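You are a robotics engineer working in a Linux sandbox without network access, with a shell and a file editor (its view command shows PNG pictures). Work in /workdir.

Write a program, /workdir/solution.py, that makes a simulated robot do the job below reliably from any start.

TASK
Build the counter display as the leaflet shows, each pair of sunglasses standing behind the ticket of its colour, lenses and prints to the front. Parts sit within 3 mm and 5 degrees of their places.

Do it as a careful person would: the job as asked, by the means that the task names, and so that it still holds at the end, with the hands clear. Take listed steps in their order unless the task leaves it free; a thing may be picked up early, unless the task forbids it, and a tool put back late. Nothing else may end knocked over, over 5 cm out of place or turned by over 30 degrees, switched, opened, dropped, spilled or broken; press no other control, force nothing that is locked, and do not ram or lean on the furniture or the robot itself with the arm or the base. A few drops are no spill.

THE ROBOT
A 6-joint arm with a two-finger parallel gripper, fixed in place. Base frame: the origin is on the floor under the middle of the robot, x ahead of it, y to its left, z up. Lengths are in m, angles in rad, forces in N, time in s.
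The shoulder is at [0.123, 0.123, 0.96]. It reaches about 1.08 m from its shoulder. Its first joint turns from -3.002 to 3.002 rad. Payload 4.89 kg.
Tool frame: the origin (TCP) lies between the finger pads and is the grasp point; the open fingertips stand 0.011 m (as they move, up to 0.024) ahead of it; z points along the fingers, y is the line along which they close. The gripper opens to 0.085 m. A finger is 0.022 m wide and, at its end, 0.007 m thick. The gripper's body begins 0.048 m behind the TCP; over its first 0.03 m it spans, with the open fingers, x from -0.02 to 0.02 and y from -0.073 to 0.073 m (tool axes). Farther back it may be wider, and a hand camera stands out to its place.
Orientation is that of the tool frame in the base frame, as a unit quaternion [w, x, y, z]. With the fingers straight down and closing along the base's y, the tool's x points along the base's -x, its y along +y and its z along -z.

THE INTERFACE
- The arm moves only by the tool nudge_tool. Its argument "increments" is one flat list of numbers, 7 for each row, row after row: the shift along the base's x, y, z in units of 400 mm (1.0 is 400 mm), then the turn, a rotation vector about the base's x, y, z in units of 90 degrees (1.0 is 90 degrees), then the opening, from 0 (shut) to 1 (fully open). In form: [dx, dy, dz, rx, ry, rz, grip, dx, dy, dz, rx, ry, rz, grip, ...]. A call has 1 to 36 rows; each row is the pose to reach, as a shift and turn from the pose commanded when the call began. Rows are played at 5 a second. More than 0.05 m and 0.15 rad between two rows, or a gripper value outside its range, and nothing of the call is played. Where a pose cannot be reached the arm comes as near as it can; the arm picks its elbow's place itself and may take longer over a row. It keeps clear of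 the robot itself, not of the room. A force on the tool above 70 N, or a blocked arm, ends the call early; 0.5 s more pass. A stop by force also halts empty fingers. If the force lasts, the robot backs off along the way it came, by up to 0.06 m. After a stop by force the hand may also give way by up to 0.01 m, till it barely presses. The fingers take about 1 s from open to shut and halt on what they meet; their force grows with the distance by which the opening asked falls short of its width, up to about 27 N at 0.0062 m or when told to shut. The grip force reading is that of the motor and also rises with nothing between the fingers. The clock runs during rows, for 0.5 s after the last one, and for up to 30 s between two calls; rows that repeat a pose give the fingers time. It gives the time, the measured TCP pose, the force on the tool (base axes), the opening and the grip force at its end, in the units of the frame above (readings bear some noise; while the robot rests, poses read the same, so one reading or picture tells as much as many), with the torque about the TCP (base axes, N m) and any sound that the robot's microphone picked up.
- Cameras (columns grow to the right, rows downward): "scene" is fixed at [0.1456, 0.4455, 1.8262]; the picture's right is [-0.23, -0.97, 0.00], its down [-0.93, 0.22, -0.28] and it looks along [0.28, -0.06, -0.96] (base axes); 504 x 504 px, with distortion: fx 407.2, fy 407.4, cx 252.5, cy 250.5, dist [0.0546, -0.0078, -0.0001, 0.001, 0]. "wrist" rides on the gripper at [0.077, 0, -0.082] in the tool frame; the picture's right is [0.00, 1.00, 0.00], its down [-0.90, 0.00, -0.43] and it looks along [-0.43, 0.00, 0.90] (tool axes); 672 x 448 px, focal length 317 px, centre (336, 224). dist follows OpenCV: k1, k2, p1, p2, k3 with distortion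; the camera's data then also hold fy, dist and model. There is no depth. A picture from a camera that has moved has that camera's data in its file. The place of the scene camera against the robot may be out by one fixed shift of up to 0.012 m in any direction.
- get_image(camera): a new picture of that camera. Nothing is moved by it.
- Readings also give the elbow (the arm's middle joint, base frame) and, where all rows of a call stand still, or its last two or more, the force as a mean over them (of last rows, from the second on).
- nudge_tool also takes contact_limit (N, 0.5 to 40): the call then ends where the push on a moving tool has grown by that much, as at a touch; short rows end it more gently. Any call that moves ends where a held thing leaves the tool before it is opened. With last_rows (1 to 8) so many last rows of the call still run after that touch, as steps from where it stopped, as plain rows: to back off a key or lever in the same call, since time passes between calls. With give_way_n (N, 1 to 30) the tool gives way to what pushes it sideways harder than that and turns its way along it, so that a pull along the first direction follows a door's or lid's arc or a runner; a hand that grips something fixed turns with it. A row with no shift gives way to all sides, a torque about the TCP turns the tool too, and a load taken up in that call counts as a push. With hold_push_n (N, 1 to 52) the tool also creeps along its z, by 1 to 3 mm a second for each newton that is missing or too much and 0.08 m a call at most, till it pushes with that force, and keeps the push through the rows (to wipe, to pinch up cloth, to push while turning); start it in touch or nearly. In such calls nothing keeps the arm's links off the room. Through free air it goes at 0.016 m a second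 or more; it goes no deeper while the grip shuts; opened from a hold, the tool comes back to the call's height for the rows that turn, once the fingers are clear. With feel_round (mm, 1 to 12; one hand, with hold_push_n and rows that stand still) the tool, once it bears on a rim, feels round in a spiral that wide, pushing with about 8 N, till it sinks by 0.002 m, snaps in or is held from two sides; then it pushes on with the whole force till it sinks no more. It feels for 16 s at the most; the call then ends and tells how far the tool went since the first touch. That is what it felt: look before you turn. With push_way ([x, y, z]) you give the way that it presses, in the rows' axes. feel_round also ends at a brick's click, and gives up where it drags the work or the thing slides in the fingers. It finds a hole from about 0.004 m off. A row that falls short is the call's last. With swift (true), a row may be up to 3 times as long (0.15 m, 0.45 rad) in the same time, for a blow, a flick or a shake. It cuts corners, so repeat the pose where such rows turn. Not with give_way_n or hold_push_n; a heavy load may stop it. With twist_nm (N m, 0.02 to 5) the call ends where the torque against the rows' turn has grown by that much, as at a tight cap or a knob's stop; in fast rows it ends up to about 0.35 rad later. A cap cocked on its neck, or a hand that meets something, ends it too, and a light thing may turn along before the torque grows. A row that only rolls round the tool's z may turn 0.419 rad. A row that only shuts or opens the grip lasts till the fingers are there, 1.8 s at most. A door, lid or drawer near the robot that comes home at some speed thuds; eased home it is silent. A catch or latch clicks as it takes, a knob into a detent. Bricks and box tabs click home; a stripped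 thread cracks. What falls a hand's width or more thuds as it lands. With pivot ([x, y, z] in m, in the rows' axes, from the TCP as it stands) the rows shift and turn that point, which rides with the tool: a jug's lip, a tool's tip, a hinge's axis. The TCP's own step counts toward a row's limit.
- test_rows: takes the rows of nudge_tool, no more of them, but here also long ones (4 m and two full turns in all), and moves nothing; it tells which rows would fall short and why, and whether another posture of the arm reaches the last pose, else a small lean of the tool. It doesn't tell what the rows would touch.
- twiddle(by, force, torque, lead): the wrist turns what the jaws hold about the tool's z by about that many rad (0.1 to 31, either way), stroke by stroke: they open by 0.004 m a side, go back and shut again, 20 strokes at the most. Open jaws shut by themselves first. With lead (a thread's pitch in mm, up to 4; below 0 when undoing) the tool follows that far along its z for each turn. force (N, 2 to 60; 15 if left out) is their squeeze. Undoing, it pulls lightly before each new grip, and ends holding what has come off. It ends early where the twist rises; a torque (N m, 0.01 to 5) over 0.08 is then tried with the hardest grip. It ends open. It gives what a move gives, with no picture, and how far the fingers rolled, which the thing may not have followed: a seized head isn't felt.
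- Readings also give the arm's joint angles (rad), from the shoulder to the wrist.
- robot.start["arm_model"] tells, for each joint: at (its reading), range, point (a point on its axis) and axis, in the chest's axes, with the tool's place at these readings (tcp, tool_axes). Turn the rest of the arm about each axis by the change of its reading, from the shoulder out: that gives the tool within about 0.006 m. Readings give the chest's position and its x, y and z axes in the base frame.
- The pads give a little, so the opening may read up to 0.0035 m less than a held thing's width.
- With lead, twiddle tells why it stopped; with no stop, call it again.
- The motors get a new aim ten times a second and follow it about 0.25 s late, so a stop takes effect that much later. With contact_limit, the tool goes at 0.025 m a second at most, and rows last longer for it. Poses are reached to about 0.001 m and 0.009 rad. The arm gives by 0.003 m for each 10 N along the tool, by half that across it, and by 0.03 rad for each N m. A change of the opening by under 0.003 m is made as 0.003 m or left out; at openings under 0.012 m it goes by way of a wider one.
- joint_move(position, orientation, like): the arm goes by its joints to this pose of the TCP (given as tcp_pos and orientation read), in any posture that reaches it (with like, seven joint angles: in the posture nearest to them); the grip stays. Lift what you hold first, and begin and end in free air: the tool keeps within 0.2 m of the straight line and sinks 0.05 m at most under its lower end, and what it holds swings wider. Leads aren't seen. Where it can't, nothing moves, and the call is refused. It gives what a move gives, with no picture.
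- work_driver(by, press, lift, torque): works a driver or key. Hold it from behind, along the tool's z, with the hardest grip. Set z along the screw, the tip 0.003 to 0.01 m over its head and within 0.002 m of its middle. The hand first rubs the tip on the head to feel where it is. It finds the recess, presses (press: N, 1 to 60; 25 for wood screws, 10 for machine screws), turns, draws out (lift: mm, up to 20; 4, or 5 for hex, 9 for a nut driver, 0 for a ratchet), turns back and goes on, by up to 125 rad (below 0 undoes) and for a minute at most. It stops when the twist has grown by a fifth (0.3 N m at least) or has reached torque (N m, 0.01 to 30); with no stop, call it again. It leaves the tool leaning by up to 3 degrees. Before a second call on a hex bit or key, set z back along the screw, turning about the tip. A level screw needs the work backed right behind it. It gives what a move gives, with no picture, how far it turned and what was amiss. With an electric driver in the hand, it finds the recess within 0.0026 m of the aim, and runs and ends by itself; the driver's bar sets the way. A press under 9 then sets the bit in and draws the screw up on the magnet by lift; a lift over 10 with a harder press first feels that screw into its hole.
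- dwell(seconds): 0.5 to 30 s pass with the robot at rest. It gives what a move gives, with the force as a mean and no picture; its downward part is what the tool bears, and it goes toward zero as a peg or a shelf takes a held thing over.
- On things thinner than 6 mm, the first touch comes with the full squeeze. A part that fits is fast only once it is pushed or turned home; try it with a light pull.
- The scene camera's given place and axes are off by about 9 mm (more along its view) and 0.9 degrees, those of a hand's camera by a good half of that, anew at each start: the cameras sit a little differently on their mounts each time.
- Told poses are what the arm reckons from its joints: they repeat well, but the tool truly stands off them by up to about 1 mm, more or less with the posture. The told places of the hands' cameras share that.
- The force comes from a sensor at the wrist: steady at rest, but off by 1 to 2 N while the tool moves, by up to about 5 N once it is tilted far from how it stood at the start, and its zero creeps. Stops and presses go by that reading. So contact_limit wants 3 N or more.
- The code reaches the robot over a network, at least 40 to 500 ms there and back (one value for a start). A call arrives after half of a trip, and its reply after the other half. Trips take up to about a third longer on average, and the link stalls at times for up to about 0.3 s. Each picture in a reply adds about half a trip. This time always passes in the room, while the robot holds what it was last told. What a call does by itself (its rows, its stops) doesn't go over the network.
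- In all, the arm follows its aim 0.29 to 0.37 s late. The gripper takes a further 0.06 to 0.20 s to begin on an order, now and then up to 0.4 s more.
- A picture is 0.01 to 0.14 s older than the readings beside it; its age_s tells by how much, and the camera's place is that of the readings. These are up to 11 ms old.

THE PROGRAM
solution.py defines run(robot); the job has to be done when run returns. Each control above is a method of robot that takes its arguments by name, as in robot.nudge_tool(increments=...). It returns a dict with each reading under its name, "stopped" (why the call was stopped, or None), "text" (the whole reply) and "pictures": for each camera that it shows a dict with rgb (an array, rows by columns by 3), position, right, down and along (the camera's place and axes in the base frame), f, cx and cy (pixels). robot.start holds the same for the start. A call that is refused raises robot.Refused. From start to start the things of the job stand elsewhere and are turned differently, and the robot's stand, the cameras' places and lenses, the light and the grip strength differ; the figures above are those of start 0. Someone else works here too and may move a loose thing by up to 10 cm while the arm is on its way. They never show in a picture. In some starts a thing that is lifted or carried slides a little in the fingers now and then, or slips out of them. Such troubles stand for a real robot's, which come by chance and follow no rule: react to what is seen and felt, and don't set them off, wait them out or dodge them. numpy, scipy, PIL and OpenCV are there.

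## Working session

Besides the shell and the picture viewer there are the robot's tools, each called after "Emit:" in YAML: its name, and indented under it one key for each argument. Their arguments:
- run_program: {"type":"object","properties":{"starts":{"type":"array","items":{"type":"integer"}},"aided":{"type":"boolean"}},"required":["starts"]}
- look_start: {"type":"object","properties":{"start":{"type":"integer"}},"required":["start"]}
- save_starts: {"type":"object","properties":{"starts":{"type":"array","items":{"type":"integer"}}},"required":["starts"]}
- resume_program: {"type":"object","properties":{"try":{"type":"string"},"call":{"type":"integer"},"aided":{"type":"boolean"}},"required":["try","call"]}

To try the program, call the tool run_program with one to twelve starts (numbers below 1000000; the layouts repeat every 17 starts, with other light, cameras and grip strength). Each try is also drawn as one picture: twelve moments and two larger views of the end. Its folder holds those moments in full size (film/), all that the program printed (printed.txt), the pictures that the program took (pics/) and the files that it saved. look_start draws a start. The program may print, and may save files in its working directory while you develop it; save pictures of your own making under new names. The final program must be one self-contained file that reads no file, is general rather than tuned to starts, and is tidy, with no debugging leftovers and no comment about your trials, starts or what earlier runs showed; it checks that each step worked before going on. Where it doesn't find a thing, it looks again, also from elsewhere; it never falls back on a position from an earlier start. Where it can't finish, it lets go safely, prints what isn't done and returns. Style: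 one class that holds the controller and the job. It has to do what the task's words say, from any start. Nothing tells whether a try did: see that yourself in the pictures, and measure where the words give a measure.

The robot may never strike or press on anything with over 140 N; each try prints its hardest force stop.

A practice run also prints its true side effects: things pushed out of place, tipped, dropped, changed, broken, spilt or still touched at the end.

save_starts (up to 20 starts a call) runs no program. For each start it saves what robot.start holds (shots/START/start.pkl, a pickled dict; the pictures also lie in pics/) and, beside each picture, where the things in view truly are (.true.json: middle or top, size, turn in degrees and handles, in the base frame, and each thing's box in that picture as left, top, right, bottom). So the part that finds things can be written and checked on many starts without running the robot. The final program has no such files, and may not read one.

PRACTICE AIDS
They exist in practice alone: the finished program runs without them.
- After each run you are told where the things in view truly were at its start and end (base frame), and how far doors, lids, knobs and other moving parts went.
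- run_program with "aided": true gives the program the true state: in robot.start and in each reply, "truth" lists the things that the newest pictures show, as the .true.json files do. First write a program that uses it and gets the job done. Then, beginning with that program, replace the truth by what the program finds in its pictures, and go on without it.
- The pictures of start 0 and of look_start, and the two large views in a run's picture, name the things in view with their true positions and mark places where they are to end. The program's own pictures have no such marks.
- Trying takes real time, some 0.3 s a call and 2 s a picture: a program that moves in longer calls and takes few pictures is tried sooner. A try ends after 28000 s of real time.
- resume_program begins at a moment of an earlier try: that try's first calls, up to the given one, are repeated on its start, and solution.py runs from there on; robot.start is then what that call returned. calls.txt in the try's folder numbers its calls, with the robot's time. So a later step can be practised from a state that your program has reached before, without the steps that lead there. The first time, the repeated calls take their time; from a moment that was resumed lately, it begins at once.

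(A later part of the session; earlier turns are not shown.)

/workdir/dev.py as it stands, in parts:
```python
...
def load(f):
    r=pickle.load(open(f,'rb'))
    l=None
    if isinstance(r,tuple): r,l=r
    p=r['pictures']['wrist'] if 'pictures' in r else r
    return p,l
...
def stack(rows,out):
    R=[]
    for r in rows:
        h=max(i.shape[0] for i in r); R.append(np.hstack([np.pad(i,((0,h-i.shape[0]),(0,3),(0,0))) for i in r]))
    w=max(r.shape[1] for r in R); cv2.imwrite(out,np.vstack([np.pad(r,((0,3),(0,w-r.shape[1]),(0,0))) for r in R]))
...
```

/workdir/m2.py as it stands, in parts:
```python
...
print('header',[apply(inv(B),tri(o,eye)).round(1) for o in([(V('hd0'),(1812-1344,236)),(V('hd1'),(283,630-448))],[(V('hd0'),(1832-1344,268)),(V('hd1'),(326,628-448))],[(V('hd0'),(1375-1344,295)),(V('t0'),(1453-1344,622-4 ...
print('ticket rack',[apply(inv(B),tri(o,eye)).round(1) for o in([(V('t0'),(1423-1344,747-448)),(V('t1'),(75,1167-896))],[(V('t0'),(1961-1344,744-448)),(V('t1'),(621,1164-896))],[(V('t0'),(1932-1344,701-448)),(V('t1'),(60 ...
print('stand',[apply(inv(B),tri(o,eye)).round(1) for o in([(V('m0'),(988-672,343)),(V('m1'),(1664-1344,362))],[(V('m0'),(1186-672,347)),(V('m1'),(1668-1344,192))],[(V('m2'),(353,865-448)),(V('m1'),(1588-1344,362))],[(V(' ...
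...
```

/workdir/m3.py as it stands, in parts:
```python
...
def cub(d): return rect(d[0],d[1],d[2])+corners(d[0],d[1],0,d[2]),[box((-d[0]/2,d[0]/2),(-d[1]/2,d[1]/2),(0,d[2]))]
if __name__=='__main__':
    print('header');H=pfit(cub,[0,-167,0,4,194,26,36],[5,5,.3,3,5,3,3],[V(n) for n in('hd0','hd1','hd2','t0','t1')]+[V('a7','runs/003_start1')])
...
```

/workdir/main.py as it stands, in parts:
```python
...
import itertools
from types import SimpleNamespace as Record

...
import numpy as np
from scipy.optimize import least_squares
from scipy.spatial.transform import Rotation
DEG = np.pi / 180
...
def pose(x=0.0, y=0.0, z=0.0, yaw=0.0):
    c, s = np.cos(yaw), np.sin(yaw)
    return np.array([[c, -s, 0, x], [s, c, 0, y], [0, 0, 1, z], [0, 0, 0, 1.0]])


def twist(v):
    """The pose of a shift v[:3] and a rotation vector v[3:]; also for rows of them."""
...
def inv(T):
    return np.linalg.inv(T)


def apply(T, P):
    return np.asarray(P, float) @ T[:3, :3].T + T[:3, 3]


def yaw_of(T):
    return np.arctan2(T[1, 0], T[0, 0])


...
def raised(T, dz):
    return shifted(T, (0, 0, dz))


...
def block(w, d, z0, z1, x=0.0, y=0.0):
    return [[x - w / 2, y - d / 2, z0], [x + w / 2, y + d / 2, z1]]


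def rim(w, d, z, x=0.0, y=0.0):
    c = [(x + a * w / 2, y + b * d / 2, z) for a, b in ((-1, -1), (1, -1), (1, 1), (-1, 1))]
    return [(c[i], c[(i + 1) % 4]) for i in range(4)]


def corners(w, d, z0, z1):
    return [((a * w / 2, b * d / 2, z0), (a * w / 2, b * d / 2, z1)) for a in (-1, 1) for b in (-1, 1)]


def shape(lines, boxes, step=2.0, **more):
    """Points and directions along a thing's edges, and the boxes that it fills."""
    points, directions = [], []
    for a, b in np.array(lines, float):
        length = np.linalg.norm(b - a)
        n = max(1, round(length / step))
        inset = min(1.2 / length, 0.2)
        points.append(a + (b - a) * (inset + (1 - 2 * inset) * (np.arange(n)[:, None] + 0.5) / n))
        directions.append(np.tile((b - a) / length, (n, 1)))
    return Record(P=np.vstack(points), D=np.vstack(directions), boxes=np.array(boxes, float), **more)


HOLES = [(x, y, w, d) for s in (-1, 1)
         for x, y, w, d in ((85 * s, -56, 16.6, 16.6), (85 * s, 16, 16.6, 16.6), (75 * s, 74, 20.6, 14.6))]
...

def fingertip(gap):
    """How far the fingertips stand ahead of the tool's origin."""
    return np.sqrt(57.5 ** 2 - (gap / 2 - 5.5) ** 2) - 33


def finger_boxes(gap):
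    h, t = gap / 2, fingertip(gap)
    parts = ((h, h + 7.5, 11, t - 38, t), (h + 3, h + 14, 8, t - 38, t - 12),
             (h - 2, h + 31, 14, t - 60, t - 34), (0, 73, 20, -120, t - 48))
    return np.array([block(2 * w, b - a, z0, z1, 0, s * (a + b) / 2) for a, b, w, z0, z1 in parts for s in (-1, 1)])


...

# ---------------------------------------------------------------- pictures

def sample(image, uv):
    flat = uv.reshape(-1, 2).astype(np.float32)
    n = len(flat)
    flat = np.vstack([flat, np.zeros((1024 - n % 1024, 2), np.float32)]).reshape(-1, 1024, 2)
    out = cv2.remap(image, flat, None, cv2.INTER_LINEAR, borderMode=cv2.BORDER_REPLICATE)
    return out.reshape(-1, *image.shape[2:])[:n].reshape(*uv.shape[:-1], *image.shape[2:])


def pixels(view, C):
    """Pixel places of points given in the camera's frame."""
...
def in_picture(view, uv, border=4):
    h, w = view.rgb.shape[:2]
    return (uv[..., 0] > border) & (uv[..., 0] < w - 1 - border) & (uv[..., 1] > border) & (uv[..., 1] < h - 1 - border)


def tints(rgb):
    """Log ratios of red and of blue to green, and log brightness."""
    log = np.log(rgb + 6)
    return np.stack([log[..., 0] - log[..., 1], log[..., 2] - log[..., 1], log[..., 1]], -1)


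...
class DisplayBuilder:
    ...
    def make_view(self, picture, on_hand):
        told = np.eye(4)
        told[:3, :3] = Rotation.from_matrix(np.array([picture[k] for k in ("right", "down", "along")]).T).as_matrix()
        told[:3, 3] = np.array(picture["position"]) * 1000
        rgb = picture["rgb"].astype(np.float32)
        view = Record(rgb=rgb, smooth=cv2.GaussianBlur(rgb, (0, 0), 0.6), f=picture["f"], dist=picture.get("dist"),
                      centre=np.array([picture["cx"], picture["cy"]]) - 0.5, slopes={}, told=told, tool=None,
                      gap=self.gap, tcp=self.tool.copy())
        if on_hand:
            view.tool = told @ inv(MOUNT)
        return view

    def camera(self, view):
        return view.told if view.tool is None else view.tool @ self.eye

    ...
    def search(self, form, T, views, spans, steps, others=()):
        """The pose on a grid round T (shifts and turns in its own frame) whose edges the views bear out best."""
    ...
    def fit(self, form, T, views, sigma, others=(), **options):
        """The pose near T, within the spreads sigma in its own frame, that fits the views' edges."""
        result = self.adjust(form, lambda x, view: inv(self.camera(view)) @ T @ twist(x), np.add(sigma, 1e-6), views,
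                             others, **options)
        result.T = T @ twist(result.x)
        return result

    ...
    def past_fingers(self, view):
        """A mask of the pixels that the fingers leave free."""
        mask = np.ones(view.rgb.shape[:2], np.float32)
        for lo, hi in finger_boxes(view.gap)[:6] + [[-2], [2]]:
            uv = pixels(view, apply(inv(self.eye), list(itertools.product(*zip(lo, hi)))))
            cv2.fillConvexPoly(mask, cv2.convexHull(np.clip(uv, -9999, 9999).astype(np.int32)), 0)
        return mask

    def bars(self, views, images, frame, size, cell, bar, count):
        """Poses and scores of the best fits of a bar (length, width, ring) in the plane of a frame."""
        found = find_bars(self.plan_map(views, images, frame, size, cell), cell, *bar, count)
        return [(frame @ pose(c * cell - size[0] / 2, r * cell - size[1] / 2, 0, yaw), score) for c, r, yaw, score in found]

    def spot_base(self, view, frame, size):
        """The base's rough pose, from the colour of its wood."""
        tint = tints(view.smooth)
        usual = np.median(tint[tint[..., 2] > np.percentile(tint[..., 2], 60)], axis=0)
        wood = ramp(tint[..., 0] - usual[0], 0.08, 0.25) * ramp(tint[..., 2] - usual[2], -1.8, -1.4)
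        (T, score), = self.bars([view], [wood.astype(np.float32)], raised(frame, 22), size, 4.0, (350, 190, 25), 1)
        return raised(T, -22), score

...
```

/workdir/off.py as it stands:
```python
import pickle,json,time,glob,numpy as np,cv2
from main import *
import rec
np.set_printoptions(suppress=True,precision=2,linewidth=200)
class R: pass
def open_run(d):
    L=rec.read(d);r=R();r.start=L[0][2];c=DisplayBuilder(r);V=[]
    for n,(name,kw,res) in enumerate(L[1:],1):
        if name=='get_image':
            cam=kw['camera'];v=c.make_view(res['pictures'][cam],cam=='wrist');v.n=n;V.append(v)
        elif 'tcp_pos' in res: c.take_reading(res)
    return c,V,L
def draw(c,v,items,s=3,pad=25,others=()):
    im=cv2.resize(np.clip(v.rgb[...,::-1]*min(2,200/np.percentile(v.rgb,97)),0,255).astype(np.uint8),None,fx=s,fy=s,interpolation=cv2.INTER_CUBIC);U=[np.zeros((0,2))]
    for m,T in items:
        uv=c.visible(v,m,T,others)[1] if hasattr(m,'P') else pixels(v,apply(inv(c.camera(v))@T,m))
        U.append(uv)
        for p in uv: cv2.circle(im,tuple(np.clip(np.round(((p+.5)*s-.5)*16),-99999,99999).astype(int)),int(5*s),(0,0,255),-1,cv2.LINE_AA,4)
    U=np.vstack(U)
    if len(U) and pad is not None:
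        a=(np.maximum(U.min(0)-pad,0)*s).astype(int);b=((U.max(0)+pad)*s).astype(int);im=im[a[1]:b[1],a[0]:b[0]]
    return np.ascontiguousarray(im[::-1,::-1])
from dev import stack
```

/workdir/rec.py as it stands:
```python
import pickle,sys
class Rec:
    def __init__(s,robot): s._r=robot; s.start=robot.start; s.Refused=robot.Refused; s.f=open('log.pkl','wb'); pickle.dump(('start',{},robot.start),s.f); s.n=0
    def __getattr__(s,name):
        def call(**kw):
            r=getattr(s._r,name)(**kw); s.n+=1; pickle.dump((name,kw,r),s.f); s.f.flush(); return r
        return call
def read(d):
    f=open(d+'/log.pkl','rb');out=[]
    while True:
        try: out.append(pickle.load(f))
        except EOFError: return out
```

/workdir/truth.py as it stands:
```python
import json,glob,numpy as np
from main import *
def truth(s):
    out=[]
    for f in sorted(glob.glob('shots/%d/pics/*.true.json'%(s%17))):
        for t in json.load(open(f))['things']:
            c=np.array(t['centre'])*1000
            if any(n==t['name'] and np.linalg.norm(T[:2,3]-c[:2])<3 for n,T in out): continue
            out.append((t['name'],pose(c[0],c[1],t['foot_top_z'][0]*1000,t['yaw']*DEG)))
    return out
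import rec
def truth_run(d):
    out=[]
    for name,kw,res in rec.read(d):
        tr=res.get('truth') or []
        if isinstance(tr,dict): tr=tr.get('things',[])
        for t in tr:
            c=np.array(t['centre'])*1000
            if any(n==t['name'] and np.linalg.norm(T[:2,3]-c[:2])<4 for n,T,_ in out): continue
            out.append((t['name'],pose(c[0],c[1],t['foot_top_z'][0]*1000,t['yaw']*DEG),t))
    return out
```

```bash
cd /workdir; python3 -c "
from truth import *
L=rec.read('runs/006_start22')
for name,kw,res in L:
    if 'truth' in res: print(name,len(res['truth']),[t['name'][:7] for t in res['truth']][:30])
" | cut -c1-220 | tail -22; python3 -c "
from truth import *
for s in (22,24):
  for n,T,t in truth_run('runs/006_start%d'%s)[16:]: print(t)
"
```

```text
nudge_tool 16 ['display', 'short p', 'display', 'blue ti', 'blue su', 'short p', 'display', 'yellow ', 'yellow ', 'tall po', 'display', 'pink su', 'tall po', 'display', 'green t', 'green s']
nudge_tool 16 ['display', 'short p', 'display', 'blue ti', 'blue su', 'short p', 'display', 'yellow ', 'yellow ', 'tall po', 'display', 'pink su', 'tall po', 'display', 'green t', 'green s']
get_image 16 ['display', 'short p', 'display', 'blue ti', 'blue su', 'short p', 'display', 'yellow ', 'yellow ', 'tall po', 'display', 'pink ti', 'pink su', 'tall po', 'display', 'green t']
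nudge_tool 16 ['display', 'short p', 'display', 'blue ti', 'blue su', 'short p', 'display', 'yellow ', 'yellow ', 'tall po', 'display', 'pink ti', 'pink su', 'tall po', 'display', 'green t']
nudge_tool 16 ['display', 'short p', 'display', 'blue ti', 'blue su', 'short p', 'display', 'yellow ', 'yellow ', 'tall po', 'display', 'pink ti', 'pink su', 'tall po', 'display', 'green t']
get_image 16 ['display', 'short p', 'display', 'blue ti', 'blue su', 'short p', 'display', 'yellow ', 'yellow ', 'tall po', 'display', 'pink ti', 'pink su', 'tall po', 'display', 'green t']
nudge_tool 16 ['display', 'short p', 'display', 'blue ti', 'blue su', 'short p', 'display', 'yellow ', 'yellow ', 'tall po', 'display', 'pink ti', 'pink su', 'tall po', 'display', 'green t']
get_image 16 ['display', 'short p', 'display', 'blue ti', 'blue su', 'short p', 'display', 'yellow ', 'tall po', 'display', 'pink su', 'tall po', 'display', 'green t', 'green s', 'grooved']
nudge_tool 16 ['display', 'short p', 'display', 'blue ti', 'blue su', 'short p', 'display', 'yellow ', 'tall po', 'display', 'pink su', 'tall po', 'display', 'green t', 'green s', 'grooved']
get_image 16 ['display', 'short p', 'display', 'blue ti', 'blue su', 'short p', 'display', 'yellow ', 'yellow ', 'tall po', 'display', 'pink ti', 'pink su', 'tall po', 'display', 'green t']
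nudge_tool 16 ['display', 'short p', 'display', 'blue ti', 'blue su', 'short p', 'display', 'yellow ', 'yellow ', 'tall po', 'display', 'pink ti', 'pink su', 'tall po', 'display', 'green t']
get_image 16 ['display', 'short p', 'display', 'blue ti', 'blue su', 'short p', 'display', 'yellow ', 'tall po', 'display', 'pink su', 'tall po', 'display', 'green t', 'green s', 'grooved']
nudge_tool 16 ['display', 'short p', 'display', 'blue ti', 'blue su', 'short p', 'display', 'yellow ', 'tall po', 'display', 'pink su', 'tall po', 'display', 'green t', 'green s', 'grooved']
get_image 16 ['display', 'short p', 'display', 'blue ti', 'blue su', 'short p', 'display', 'yellow ', 'yellow ', 'tall po', 'display', 'pink ti', 'pink su', 'tall po', 'display', 'green t']
nudge_tool 16 ['display', 'short p', 'display', 'blue ti', 'blue su', 'short p', 'display', 'yellow ', 'yellow ', 'tall po', 'display', 'pink ti', 'pink su', 'tall po', 'display', 'green t']
get_image 16 ['display', 'short p', 'display', 'blue ti', 'blue su', 'short p', 'display', 'yellow ', 'yellow ', 'tall po', 'display', 'pink ti', 'pink su', 'tall po', 'display', 'green t']
nudge_tool 16 ['display', 'short p', 'display', 'blue ti', 'blue su', 'short p', 'display', 'yellow ', 'yellow ', 'tall po', 'display', 'pink ti', 'pink su', 'tall po', 'display', 'green t']
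get_image 16 ['display', 'short p', 'display', 'blue ti', 'blue su', 'short p', 'display', 'yellow ', 'tall po', 'display', 'pink su', 'tall po', 'display', 'green t', 'green s', 'grooved']
nudge_tool 16 ['display', 'short p', 'display', 'blue ti', 'blue su', 'short p', 'display', 'yellow ', 'tall po', 'display', 'pink su', 'tall po', 'display', 'green t', 'green s', 'grooved']
get_image 16 ['display', 'short p', 'display', 'blue ti', 'blue su', 'short p', 'display', 'yellow ', 'tall po', 'display', 'pink su', 'tall po', 'display', 'green t', 'green s', 'grooved']
nudge_tool 16 ['display', 'short p', 'display', 'blue ti', 'blue su', 'short p', 'display', 'yellow ', 'tall po', 'display', 'pink su', 'tall po', 'display', 'green t', 'green s', 'grooved']
get_image 16 ['display', 'short p', 'display', 'blue ti', 'blue su', 'short p', 'display', 'yellow ', 'tall po', 'display', 'pink su', 'tall po', 'display', 'green t', 'green s', 'grooved']
{'name': 'green sunglasses', 'centre': [0.632, -0.149, 0.764], 'size': [0.144, 0.026, 0.047], 'yaw': -92.0, 'tilt': 0, 'foot_top_z': [0.74, 0.787]}
{'name': 'grooved upright', 'centre': [0.806, -0.392, 0.829], 'size': [0.02, 0.014, 0.166], 'yaw': -83.0, 'tilt': 0, 'foot_top_z': [0.746, 0.912]}
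{'name': 'green sunglasses', 'centre': [0.734, 0.203, 0.764], 'size': [0.144, 0.026, 0.047], 'yaw': -61.0, 'tilt': 0, 'foot_top_z': [0.74, 0.787]}
```

```bash
cd /workdir; cat >> off.py <<'E'
def survey_run(s,pre='006'):
    d=glob.glob('runs/*_start%d'%s);d=[x for x in d if glob.glob(x+'/cal.pkl')][-1]
    c,V,L=open_run(d);c.eye,B,c.heading=pickle.load(open(d+'/cal.pkl','rb'));c.table=B[2,3]
    return c,V,B,pose(*B[:3,3],c.heading-np.pi/2)
def u8(v,g=1): return np.ascontiguousarray(np.clip(v.rgb[::-1,::-1,::-1]*g,0,255).astype(np.uint8))
E
python3 -c "
from off import *
for s in range(17,26):
    c,V,B,F=survey_run(s)
    out=[]
    for v in V[::2]:
        P=apply(B,[(x,y,0) for x in range(-200,201,10) for y in (-112,112)]+[(x,y,0) for y in range(-100,101,10) for x in (-200,200)])
        uv=pixels(v,apply(inv(c.camera(v)),P));uv=uv[in_picture(v,uv)]
        if len(uv)>20: out.append(np.median(sample(tints(v.smooth),uv),0))
    print(s,*out)
c,V,B,F=survey_run(19)
ims=[u8(v) for v in V[7:]]
stack([ims[:3],ims[3:6],ims[6:]],'v/a.png')
"
```

```text
17 [ 0.11 -0.23  4.89] [ 0.12 -0.24  4.98] [ 0.11 -0.24  4.9 ] [ 0.12 -0.24  4.76] [ 0.11 -0.23  4.83] [ 0.12 -0.24  4.91] [ 0.1  -0.22  5.  ] [ 0.11 -0.21  4.98]
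18 [ 0.12 -0.25  4.92] [ 0.12 -0.25  5.03] [ 0.12 -0.25  5.09] [ 0.12 -0.25  4.97] [ 0.11 -0.25  5.05] [ 0.12 -0.25  5.12] [ 0.11 -0.23  5.21] [ 0.11 -0.23  5.04]
19 [ 0.05 -0.17  4.91] [ 0.06 -0.18  4.87] [ 0.05 -0.18  4.78] [ 0.05 -0.17  4.81] [ 0.05 -0.18  4.85] [ 0.06 -0.17  4.95] [ 0.04 -0.16  4.98] [ 0.05 -0.16  4.83]
20 [ 0.12 -0.22  5.02] [ 0.12 -0.23  5.04] [ 0.12 -0.23  4.98] [ 0.12 -0.23  4.88] [ 0.12 -0.22  4.86] [ 0.12 -0.23  4.91] [ 0.12 -0.21  5.02] [ 0.12 -0.21  4.96]
21 [ 0.06 -0.21  5.04] [ 0.07 -0.21  5.02] [ 0.06 -0.21  4.98] [ 0.07 -0.21  4.97] [ 0.06 -0.2   5.03] [ 0.07 -0.21  5.01] [ 0.05 -0.19  4.97] [ 0.06 -0.19  4.98]
22 [ 0.1  -0.22  4.86] [ 0.11 -0.22  4.78] [ 0.1  -0.22  4.79] [ 0.11 -0.22  4.69] [ 0.1  -0.22  4.8 ] [ 0.1  -0.22  4.85] [ 0.09 -0.21  4.9 ] [ 0.1  -0.21  4.79]
23 [ 0.07 -0.2   5.09] [ 0.07 -0.21  4.97] [ 0.07 -0.2   4.9 ] [ 0.07 -0.2   5.  ] [ 0.07 -0.2   4.97] [ 0.31 -0.27  4.83] [ 0.07 -0.19  5.  ] [ 0.06 -0.19  5.06]
24 [ 0.1  -0.22  5.02] [ 0.1  -0.23  5.02] [ 0.1  -0.22  4.97] [ 0.1  -0.22  4.92] [ 0.1  -0.22  5.09] [ 0.11 -0.23  5.06] [ 0.1  -0.2   4.96] [ 0.1  -0.21  4.94]
25 [ 0.05 -0.16  4.94] [ 0.05 -0.16  4.91] [ 0.05 -0.16  4.95] [ 0.06 -0.16  4.82] [ 0.05 -0.16  4.83] [ 0.05 -0.17  4.86] [ 0.04 -0.15  4.98] [ 0.04 -0.15  4.97]
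```

View /workdir/v/a.png

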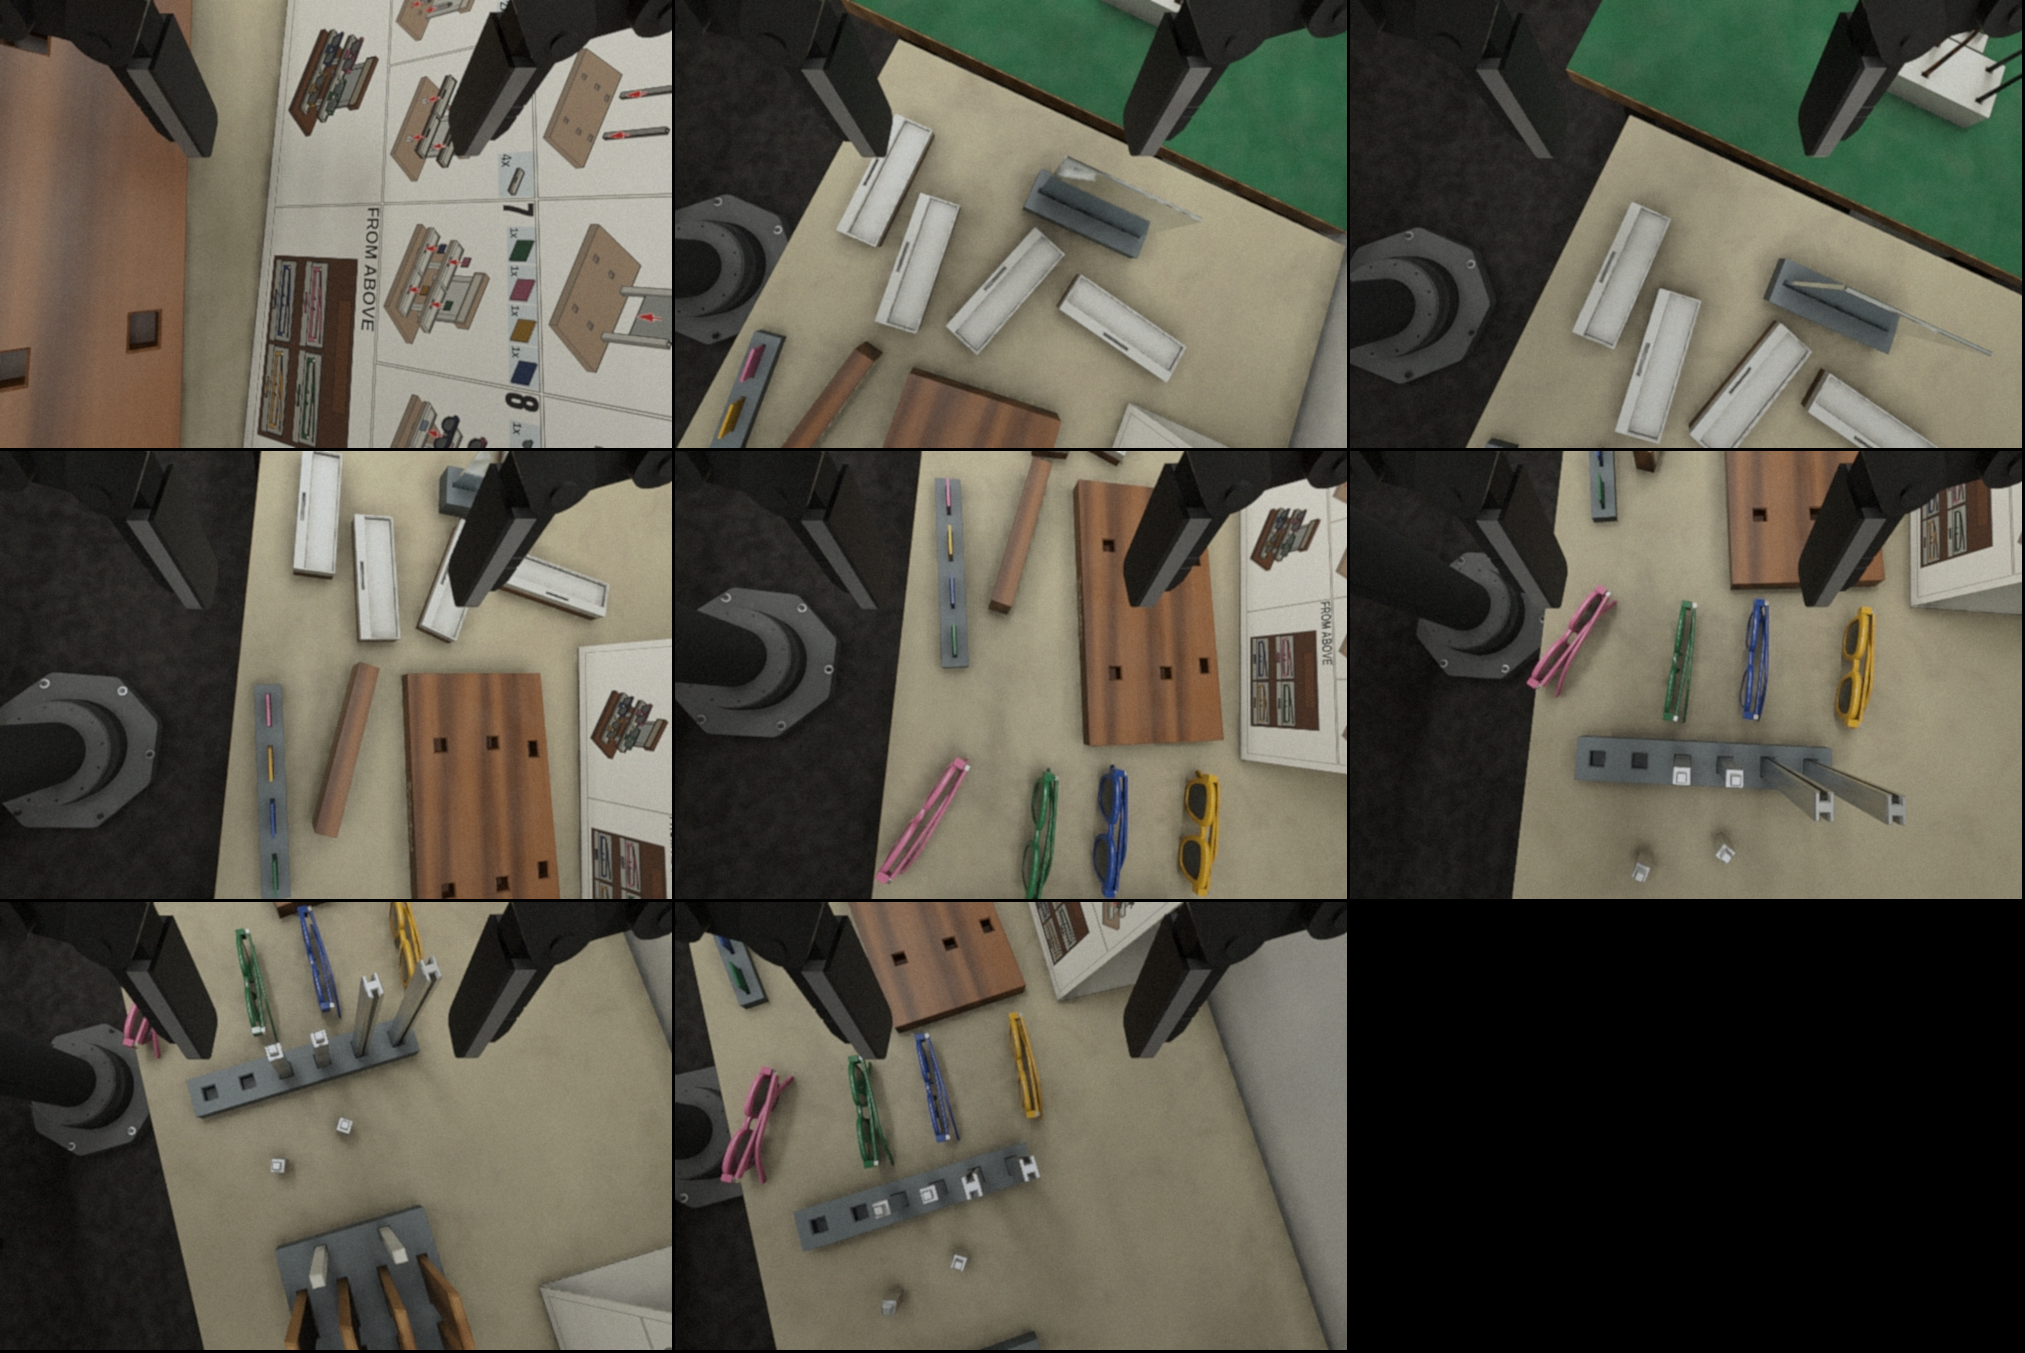

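```bash
cd /workdir; python3 - <<'E'
s=open('main.py').read()
a=s.index('HOLES = [');b=s.index('def fingertip')
s=s[:a]+'''def cuboid(w, d, h):
    return rim(w, d, 0) + rim(w, d, h) + corners(w, d, 0, h)


def post(height):
    lines = cuboid(16, 16, height) + rim(10, 10, height + 8.6) + corners(10, 10, height, height + 8.6)
    return shape(lines, [block(16, 16, 0, height), block(10, 10, height, height + 8.6)], 1.5,
                 tone="metal", bar=(15, 15, 8), level=height + 4, turns=4)


def upright():
    half = [(-10, -7), (10, -7), (10, -3.5), (4, -2), (4, 2), (10, 3.5)]
    outline = [(s * x, s * y, 166) for s in (1, -1) for x, y in half]
    lines = list(zip(outline, outline[1:] + outline[:1])) * 2 + rim(20, 14, 0) * 2 + corners(20, 14, 0, 166)
    return shape(lines, [block(20, 3.4, 0, 166, 0, s * 5.3) for s in (-1, 1)] + [block(8, 14, 0, 166)], 2.0,
                 tone="metal", bar=(20, 14, 8), level=166, turns=2)


def sunglasses():
    """Points along the middle of the coloured frame and of the folded temples."""
    t = np.linspace(0, 2 * np.pi, 25)
    ring = [np.sign(f(t)) * abs(f(t)) ** 0.8 for f in (np.cos, np.sin)]
    chains = [np.c_[s * (35 + 25.5 * ring[0]), 0 * t - 10, 23.5 + 21 * ring[1]] for s in (-1, 1)]
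    chains += [[(-9, -10, 36), (9, -10, 36)], [(-66, 2.5, 35), (20, 9.5, 35), (70, 11.5, 4)],
               [(66, 1, 35), (-20, 3.5, 35), (-70, 3, 4)]]
    chains += [[(s * 62, -10, z), (s * 68, -10, z), (s * 68, -3, z)] for s in (-1, 1) for z in (32, 37)]
    return shape([line for chain in chains for line in zip(chain, chain[1:])],
                 [block(144, 26, 0, 40), block(126, 6, 0, 47, 0, -10)], 3.0, tone=None, bar=(140, 20, 12), level=32, turns=2)


HOLES = [(x, y, w, d) for s in (-1, 1)
         for x, y, w, d in ((85 * s, -56, 16.6, 16.6), (85 * s, 16, 16.6, 16.6), (75 * s, 74, 20.6, 14.6))]
BASE = shape(rim(350, 190, 22) + [e for x, y, w, d in HOLES for e in rim(w, d, 20.8, x, y)],
             [block(350, 190, 0, 20.6)], 3.0, tone="wood", bar=(350, 190, 25), level=22, turns=2)
CRADLE = shape(cuboid(162, 51, 22) + rim(162, 51, 12) + rim(156, 33, 20.6, 0, 6) + rim(37.4, 4.4, 21.6, 0, -19.5) * 3,
               [block(162, 51, 0, 20.6)], tone="white", bar=(162, 51, 8), level=21, turns=2)
HEADER = shape(cuboid(196, 26, 36), [block(196, 26, 0, 36)], tone="wood", bar=(196, 28, 12), level=30, turns=2)
MIRROR = shape(cuboid(140, 3, 140), [block(140, 3, 0, 140)], turns=2)
TICKET = shape(cuboid(36, 3, 24), [block(36, 3, 0, 24)], 1.0, tone=None, bar=(36, 6, 8), level=20, turns=2)
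TALL_POST, SHORT_POST, UPRIGHT, GLASSES = post(86), post(36), upright(), sunglasses()
POST_RACK = shape(cuboid(300, 50, 20), [block(300, 50, 0, 20)], 3.0, tone="slate", bar=(300, 50, 15), level=18, turns=2)
TICKET_RACK = shape(cuboid(240, 32, 12), [block(240, 32, 0, 12)], 3.0, tone="slate", bar=(240, 32, 12), level=11, turns=2)
STAND = shape(cuboid(160, 51, 24), [block(160, 51, 0, 24)], 3.0, tone="slate", bar=(160, 51, 12), level=20, turns=2)

# The ranges of tints(), less those of the table, that each material takes.
TONES = {"white": ((-0.16, 0.07), (0.08, 0.36), (-0.22, 9)), "metal": ((-0.2, 0.03), (0.09, 0.36), (-0.5, 9)),
         "slate": ((-0.3, -0.06), (0.13, 0.42), (-1.1, -0.08)), "wood": ((0.13, 0.8), (-0.45, 0.15), (-1.7, 0.1)),
         "pink": ((0.25, 9), (0.2, 9), (-9, 9)), "yellow": ((0, 0.9), (-9, -0.5), (-9, 9)),
         "blue": ((-9, -0.1), (0.5, 9), (-9, 9)), "green": ((-9, -0.3), (-0.9, 0.15), (-9, 9))}
COLOURS = ("pink", "yellow", "blue", "green")


'''+s[b:]
a=s.index('    def spot_base')
s=s[:a]+'''    def tone(self, view, name):
        """How much each pixel looks like that material."""
        if name not in view.tones:
            tint = tints(view.smooth) - self.cast
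            bare = (abs(tint[::3, ::3, :2]).max(2) < 0.04) & (abs(tint[::3, ::3, 2]) < 0.5)
            tint[..., 2] -= np.median(tint[::3, ::3, 2][bare]) if bare.sum() > 500 else 0
            lo, hi = np.transpose(TONES[name])
            inside = np.minimum(tint - lo, hi - tint) / (0.04 + 0.4 * np.minimum(abs(lo), abs(hi)) * (1, 1, 0) + (0, 0, 0.15))
            view.tones[name] = np.clip(inside + 0.5, 0, 1).prod(2).astype(np.float32)
        return view.tones[name]

    def fit_colour(self, colour, T, views, sigma, blurs=(3.0, 1.5)):
        """The pose near T at which the views show most of a pair of sunglasses in its colour."""
        sigma, x = np.add(sigma, 1e-6), np.zeros(6)
        for blur in blurs:
            shown = []
            for view in views:
                M = inv(self.camera(view)) @ T
                C = apply(M @ twist(x), GLASSES.P)
                uv = pixels(view, C)
                ok = (C[:, 2] > 20) & in_picture(view, uv) & (sample(self.past_fingers(view), uv) > 0.9)
                if ok.sum() > 20:
                    image = cv2.GaussianBlur(self.tone(view, colour), (0, 0), blur * view.f / np.median(C[ok, 2]))
                    shown.append((view, M, GLASSES.P[ok], image))
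            if not shown:
                return Record(T=T, good=0.0, count=0)

            def cover(x):
                return np.concatenate([sample(image, pixels(v, apply(M @ twist(x), P))) for v, M, P, image in shown])

            unit = np.minimum(sigma, (1, 1, 1, 0.03, 0.015, 0.015))
            x = unit * minimize(lambda u: 0.002 * ((u * unit / sigma) ** 2).sum() - cover(u * unit).mean(), x / unit,
                                method="L-BFGS-B", options=dict(eps=0.1, maxiter=25)).x
        return Record(T=T @ twist(x), good=cover(x).mean(), count=len(cover(x)))

    def refine(self, form, T, views, colour=None, others=(), span=8.0):
        """Fits a thing that rests near T, whichever way round it is turned."""
        flips = [T, T @ pose(yaw=np.pi)] if form in (BASE, CRADLE, GLASSES) else [T]
        if form is GLASSES:
            return max((self.fit_colour(colour, U, views, (span, span, 0, 0, 0, 0.2)) for U in flips), key=lambda r: r.good)
        radius = abs(form.boxes[..., :2]).max()
        turns = np.array([min(span / radius, np.pi / 4), min(2 / radius, 0.15)])
        T = max((self.search(form, U, views, (span, span, 0, 0, 0, turns[0]), (2, 2, 1, 1, 1, turns[1]), others)
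                 for U in flips), key=lambda r: r[1])[0]
        return self.fit(form, T, views, (3, 3, 0.5, 0.002, 0.002, 3 / radius), others)

    def find(self, form, views, frame, size, count, colour=None, others=()):
        """Up to so many things of one form that stand free on the table within a rectangle, the surest first."""
        tone = colour or form.tone
        cell = 2.0 if form.bar[0] < 50 else 4.0
        found = []
        for T, score in self.bars(views, [self.tone(v, tone) for v in views], raised(frame, form.level), size, cell,
                                  form.bar, count + 6):
            T = raised(T, -form.level)
            if score < 0.15 or len(found) > count or any(overlap(form, T, o.form, o.T) for o in [*others, *found]):
                continue
            seen = self.refine(form, T, self.best_views(views, form, T), colour, others)
            seen.form, seen.colour, seen.score = form, colour, score
            found.append(seen)
        return sorted(found, key=lambda seen: -seen.good * seen.score)

    def best_views(self, views, form, T, count=3):
        """The views that show most of a thing, and from closest."""
        def worth(view):
            C = apply(inv(self.camera(view)) @ T, form.P[::5])
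            uv = pixels(view, C)
            free = (C[:, 2] > 20) & in_picture(view, uv) & (sample(self.past_fingers(view), uv) > 0.9)
            return free.mean() ** 2 / np.linalg.norm(C.mean(0))
        return sorted(views, key=worth)[-count:]

'''+s[a:]
s=s.replace("slopes={}, told=told","slopes={}, tones={}, told=told")
s=s.replace("import least_squares","import least_squares, minimize")
s=s.replace('''        mask = np.ones(view.rgb.shape[:2], np.float32)
        for lo, hi in finger_boxes(view.gap)[:6] + [[-2], [2]]:
            uv = pixels(view, apply(inv(self.eye), list(itertools.product(*zip(lo, hi)))))
            cv2.fillConvexPoly(mask, cv2.convexHull(np.clip(uv, -9999, 9999).astype(np.int32)), 0)
        return mask
''','''        if "free" not in view.tones:
            mask = view.tones["free"] = np.ones(view.rgb.shape[:2], np.float32)
            for lo, hi in finger_boxes(view.gap)[:6] + [[-2], [2]]:
                uv = pixels(view, apply(inv(self.eye), list(itertools.product(*zip(lo, hi)))))
                cv2.fillConvexPoly(mask, cv2.convexHull(np.clip(uv, -9999, 9999).astype(np.int32)), 0)
        return view.tones["free"]
''')
s=s.replace('''# ---------------------------------------------------------------- pictures
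''','''def solids(T, boxes):
    """The middle poses and half sizes of boxes given in the frames T."""
    frames = np.tile(np.eye(4), (len(boxes), 1, 1))
    frames[:, :3, 3] = boxes.mean(1)
    return T[..., None, :, :] @ frames, (boxes[:, 1] - boxes[:, 0]) / 2


def gaps(A, a, B, b):
    """The least distance, or a little less, from each of the boxes (A, a) to any of the boxes (B, b)."""
    A, a = A[..., None, :3, :].astype(np.float32), a[..., None, :].astype(np.float32)
    B, b = B[:, :3].astype(np.float32), b.astype(np.float32)
    R = abs(A[..., :3].swapaxes(-1, -2) @ B[..., :3])
    d = (B[..., 3] - A[..., 3])[..., None]
    own = abs((d * A[..., :3]).sum(-2)) - a - (R * b[:, None]).sum(-1)
    other = abs((d * B[..., :3]).sum(-2)) - b - (R * a[..., None]).sum(-2)
    return np.maximum(own, other).max(-1).min(-1)


def overlap(form, T, other, U):
    return gaps(*solids(T, form.boxes), *solids(U, other.boxes)).min() < -5


# ---------------------------------------------------------------- pictures
''')
s=s.replace("from types import SimpleNamespace as Record","from types import SimpleNamespace as Record")
s=s.replace("form in (BASE, CRADLE, GLASSES) else","form.sided else")
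s=s.replace("def shape(lines, boxes, step=2.0, **more):","def shape(lines, boxes, step=2.0, sided=False, **more):").replace("boxes=np.array(boxes, float), **more)","boxes=np.array(boxes, float), sided=sided, **more)")
s=s.replace('3.0, tone=None, bar=(140','3.0, True, tone=None, bar=(140').replace('3.0, tone="wood", bar=(350','3.0, True, tone="wood", bar=(350').replace('[block(162, 51, 0, 20.6)], tone','[block(162, 51, 0, 20.6)], 2.0, True, tone')
open('main.py','w').write(s)
E
cat > t1.py <<'E'
from off import *
from truth import *
import sys
def cast(c,V,B):
    P=apply(B,[(x,y,0) for x in range(-200,201,10) for y in (-112,112)]+[(x,y,0) for y in range(-100,101,10) for x in (-200,200)])
    out=[]
    for v in V[:7]:
        uv=pixels(v,apply(inv(c.camera(v)),P));uv=uv[in_picture(v,uv)];out.append(sample(tints(v.smooth),uv))
    c.cast=np.median(np.vstack(out),0)
def err(name,T,L,turns):
    C=[U for n,U in L if n==name]
    if not C: return ''
    U=min(C,key=lambda U:np.linalg.norm(U[:2,3]-T[:2,3]));D=inv(U)@T;p=2*np.pi/turns
    return '(%.1f %.1f %.1f)'%(D[0,3],D[1,3],((yaw_of(D)+p/2)%p-p/2)/DEG)
if __name__=='__main__':
  for s in map(int,sys.argv[1:]):
    c,V,B,F=survey_run(s);cast(c,V,B);L=truth(s);t0=time.time()
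    things=[Record(form=BASE,T=B)]
    print(s)
    for name,form,n,col,(u,v,w,d),turns in [('post rack',POST_RACK,1,None,(420,-30,400,640),2),('ticket rack',TICKET_RACK,1,None,(0,-220,600,300),2),('stand',STAND,1,None,(-420,0,440,640),2),('header',HEADER,1,None,(0,-180,600,300),2),('display cradle',CRADLE,4,None,(-340,0,500,760),1)]+[(k+' sunglasses',GLASSES,1,k,(300,-50,500,700),1) for k in COLOURS]+[('short post',SHORT_POST,2,None,(340,-20,620,620),4)]:
        f=c.find(form,V,F@pose(u,v),(w,d),n,col,things)
        print('  ',name,*['%.2f/%.2f%s'%(r.score,r.good,err(name,r.T,L,turns) or (inv(F)@r.T)[:2,3].round()) for r in f])
        things+=f[:n]
    print('  time',time.time()-t0)
E
python3 t1.py 17 18 19
```

```text
17
   post rack 0.76/0.88[ 489. -100.]
   ticket rack 0.63/0.88[  29. -252.]
   stand 0.74/0.90[-416.  -55.]
   header 0.71/0.90[ -81. -155.]
   display cradle 0.86/0.88(-1.7 0.9 -0.1) 0.88/0.85(-0.6 0.5 -0.2) 0.82/0.87(1.3 0.1 0.1) 0.80/0.86(0.6 -0.2 -0.5) 0.47/0.22(74.5 -179.3 160.7)
   pink sunglasses 0.52/0.83(-1.0 0.3 -0.5)
   yellow sunglasses 0.44/0.69(1.9 -0.9 -0.3)
   blue sunglasses 0.33/0.50(-0.5 1.2 -0.5)
   green sunglasses 0.39/0.71[ 353. -119.]
   short post 0.75/0.74(0.6 0.1 0.2) 0.83/0.63(0.1 -0.4 -3.6) 0.41/0.29(194.8 163.7 -12.0)
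  time 4.024396896362305
18
   post rack 0.74/0.85[470. -73.]
   ticket rack 0.63/0.88[  68. -227.]
   stand 0.81/0.85[-456. -186.]
   header 0.72/0.90[   3. -166.]
   display cradle 0.80/0.92(-0.2 0.6 -0.3) 0.82/0.87(0.5 0.4 0.3) 0.82/0.86(-0.1 -0.3 -0.1) 0.80/0.82(0.0 0.6 0.4) 0.48/0.13(140.0 260.7 -88.2)
   pink sunglasses 0.56/0.86(0.1 -1.1 -0.0)
   yellow sunglasses 0.51/0.65(1.3 -0.4 0.5)
   blue sunglasses 0.36/0.52(-1.5 0.7 0.1)
   green sunglasses 0.35/0.57[ 286. -115.]
   short post 0.85/0.81(0.7 0.7 2.3) 0.87/0.77(-0.2 -0.0 -0.5) 0.73/0.26(34.4 74.6 11.8)
  time 3.7597484588623047
19
   post rack 0.64/0.85[ 394. -128.]
   ticket rack 0.59/0.76[ -37. -262.]
   stand 0.79/0.74[-424.   42.]
   header 0.71/0.89[ -86. -177.]
   display cradle 0.85/0.79(1.3 1.1 -0.4) 0.79/0.83(0.8 -1.9 -0.4) 0.85/0.76(1.6 0.3 -0.5) 0.79/0.72(1.5 -0.0 -0.4) 0.40/0.22(257.7 -81.3 105.5)
   pink sunglasses 0.41/0.87(1.9 -0.1 -0.3)
   yellow sunglasses 0.49/0.63(0.5 1.4 0.0)
   blue sunglasses 0.31/0.49(1.5 0.3 0.0)
   green sunglasses 0.41/0.56[ 275. -151.]
   short post 0.85/0.68(-0.4 0.9 0.5) 0.83/0.65(1.1 0.4 1.1) 0.52/0.16(-135.9 101.0 19.0)
  time 3.6496050357818604
```

```bash
cd /workdir; python3 t1.py 20 21 22 23 24 25 | sed 's/display //; s/ sunglasses//' | tr -d '\n' | sed 's/time/\ntime/g' | tr -s ' '
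```

```text
20 post rack 0.72/0.89[439. -94.] ticket rack 0.61/0.81[ -10. -238.] stand 0.78/0.75[-461. 45.] header 0.82/0.86[ -67. -149.] cradle 0.81/0.84(-1.1 0.2 -0.0) 0.79/0.83(0.9 0.8 -0.3) 0.85/0.73(1.1 0.9 -0.3) 0.78/0.77(1.2 0.7 0.2) 0.37/0.27(-136.3 99.1 -86.5) pink 0.47/0.84(0.2 -0.7 0.0) yellow 0.47/0.60(0.1 2.2 -0.0) blue 0.35/0.41(0.3 0.7 0.6) green 0.35/0.57[ 267. -110.] short post 0.75/0.69(-0.4 0.7 -0.3) 0.70/0.64(-1.2 -1.6 0.3) 0.60/0.35(-136.4 391.2 -30.7) 
time 4.38912963867187521 post rack 0.74/0.83[451. -56.] ticket rack 0.62/0.90[ -34. -223.] stand 0.73/0.83[-468. -63.] header 0.66/0.90[ 41. -153.] cradle 0.78/0.92(0.8 -1.9 -0.5) 0.81/0.71(-0.9 -1.0 -0.5) 0.83/0.67(1.8 0.1 -0.8) 0.85/0.60(-0.9 -1.2 -0.4) 0.36/0.28(303.5 -148.0 -160.8) pink 0.41/0.79(0.0 0.1 -0.1) yellow 0.53/0.68(1.8 -0.5 -0.7) blue 0.37/0.53(1.0 -0.2 -0.5) green 0.38/0.69[ 300. -138.] short post 0.65/0.76(0.5 -1.5 0.8) 0.76/0.65(-0.5 0.2 4.2) 0.52/0.30(-25.2 442.7 2.6) 
time 3.969116926193237322 post rack 0.77/0.86[441. -58.] 0.20/0.30[ 621. -133.] ticket rack 0.64/0.93[ -52. -243.] stand 0.76/0.76[-476. 85.] header 0.63/0.82[ -5. -158.] cradle 0.89/0.78(0.1 -0.2 -0.5) 0.81/0.86(-0.2 0.7 -0.3) 0.80/0.81(0.6 0.6 0.3) 0.80/0.80(0.5 -0.5 0.2) 0.47/0.21(-169.0 213.7 61.3) pink 0.49/0.84(1.3 0.1 0.4) yellow 0.51/0.77(0.5 1.2 0.4) blue 0.43/0.63(1.5 0.0 -0.0) green 0.44/0.73[ 191. -162.] short post 0.72/0.70(0.4 0.0 3.4) 0.77/0.60(-0.8 0.6 -0.9) 0.51/0.29(323.9 71.6 -9.3) 
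time 3.86607742309570323 post rack 0.76/0.76[457. -58.] ticket rack 0.58/0.76[ 37. -210.] stand 0.79/0.84[-469. -70.] header 0.79/0.92[ -20. -133.] cradle 0.83/0.84(-0.2 -0.3 0.2) 0.89/0.67(-0.9 0.1 -0.1) 0.78/0.72(-0.4 -0.4 0.3) 0.69/0.75(0.4 -0.6 0.2) 0.52/0.11(-62.2 110.5 25.3) pink 0.54/0.83(0.1 0.1 0.4) yellow 0.41/0.57(-2.2 0.1 0.4) blue 0.35/0.45(-0.8 0.6 0.2) green 0.35/0.54[319. -94.] short post 0.84/0.66(-0.1 -0.0 3.4) 0.77/0.54(-1.4 -0.1 0.3) 0.58/0.18(15.9 268.5 25.7) 
time 3.88844847679138224 post rack 0.73/0.78[487. -50.] ticket rack 0.61/0.89[ 2. -211.] stand 0.73/0.81[-458. 93.] header 0.65/0.92[ 107. -139.] cradle 0.83/0.79(-0.2 0.6 0.6) 0.78/0.81(-0.2 0.6 0.1) 0.81/0.78(-0.7 0.0 0.1) 0.83/0.69(-0.5 -0.2 -0.3) 0.44/0.19(-135.7 220.0 69.2) pink 0.46/0.83(2.0 -0.1 0.5) yellow 0.43/0.64(-2.3 1.4 -0.4) blue 0.35/0.55(1.5 -0.6 0.3) green 0.37/0.65[ 341. -111.] short post 0.82/0.76(-1.0 0.1 -1.4) 0.78/0.74(-0.1 0.8 0.9) 0.52/0.24(-152.7 203.9 -17.9) 
time 3.871517181396484425 post rack 0.75/0.63[501. -57.] ticket rack 0.61/0.88[ 3. -245.] stand 0.79/0.63[-441. 77.] header 0.58/0.86[ -3. -181.] cradle 0.79/0.74(-1.2 -2.1 1.0) 0.78/0.74(3.2 3.5 0.8) 0.81/0.62(-1.9 0.8 0.9) 0.82/0.61(-0.9 2.5 0.7) 0.45/0.10(35.3 -179.7 163.5) pink 0.50/0.81(-3.1 -1.0 -0.0) yellow 0.45/0.65(-2.4 1.2 0.4) blue 0.33/0.50(-2.0 1.7 1.2) green 0.35/0.70[ 263. -134.] short post 0.71/0.62(-1.5 2.2 -1.6) 0.81/0.47(-0.4 4.9 0.6) 0.66/0.32(65.9 312.1 -39.8) 
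time 3.8645975589752197
```

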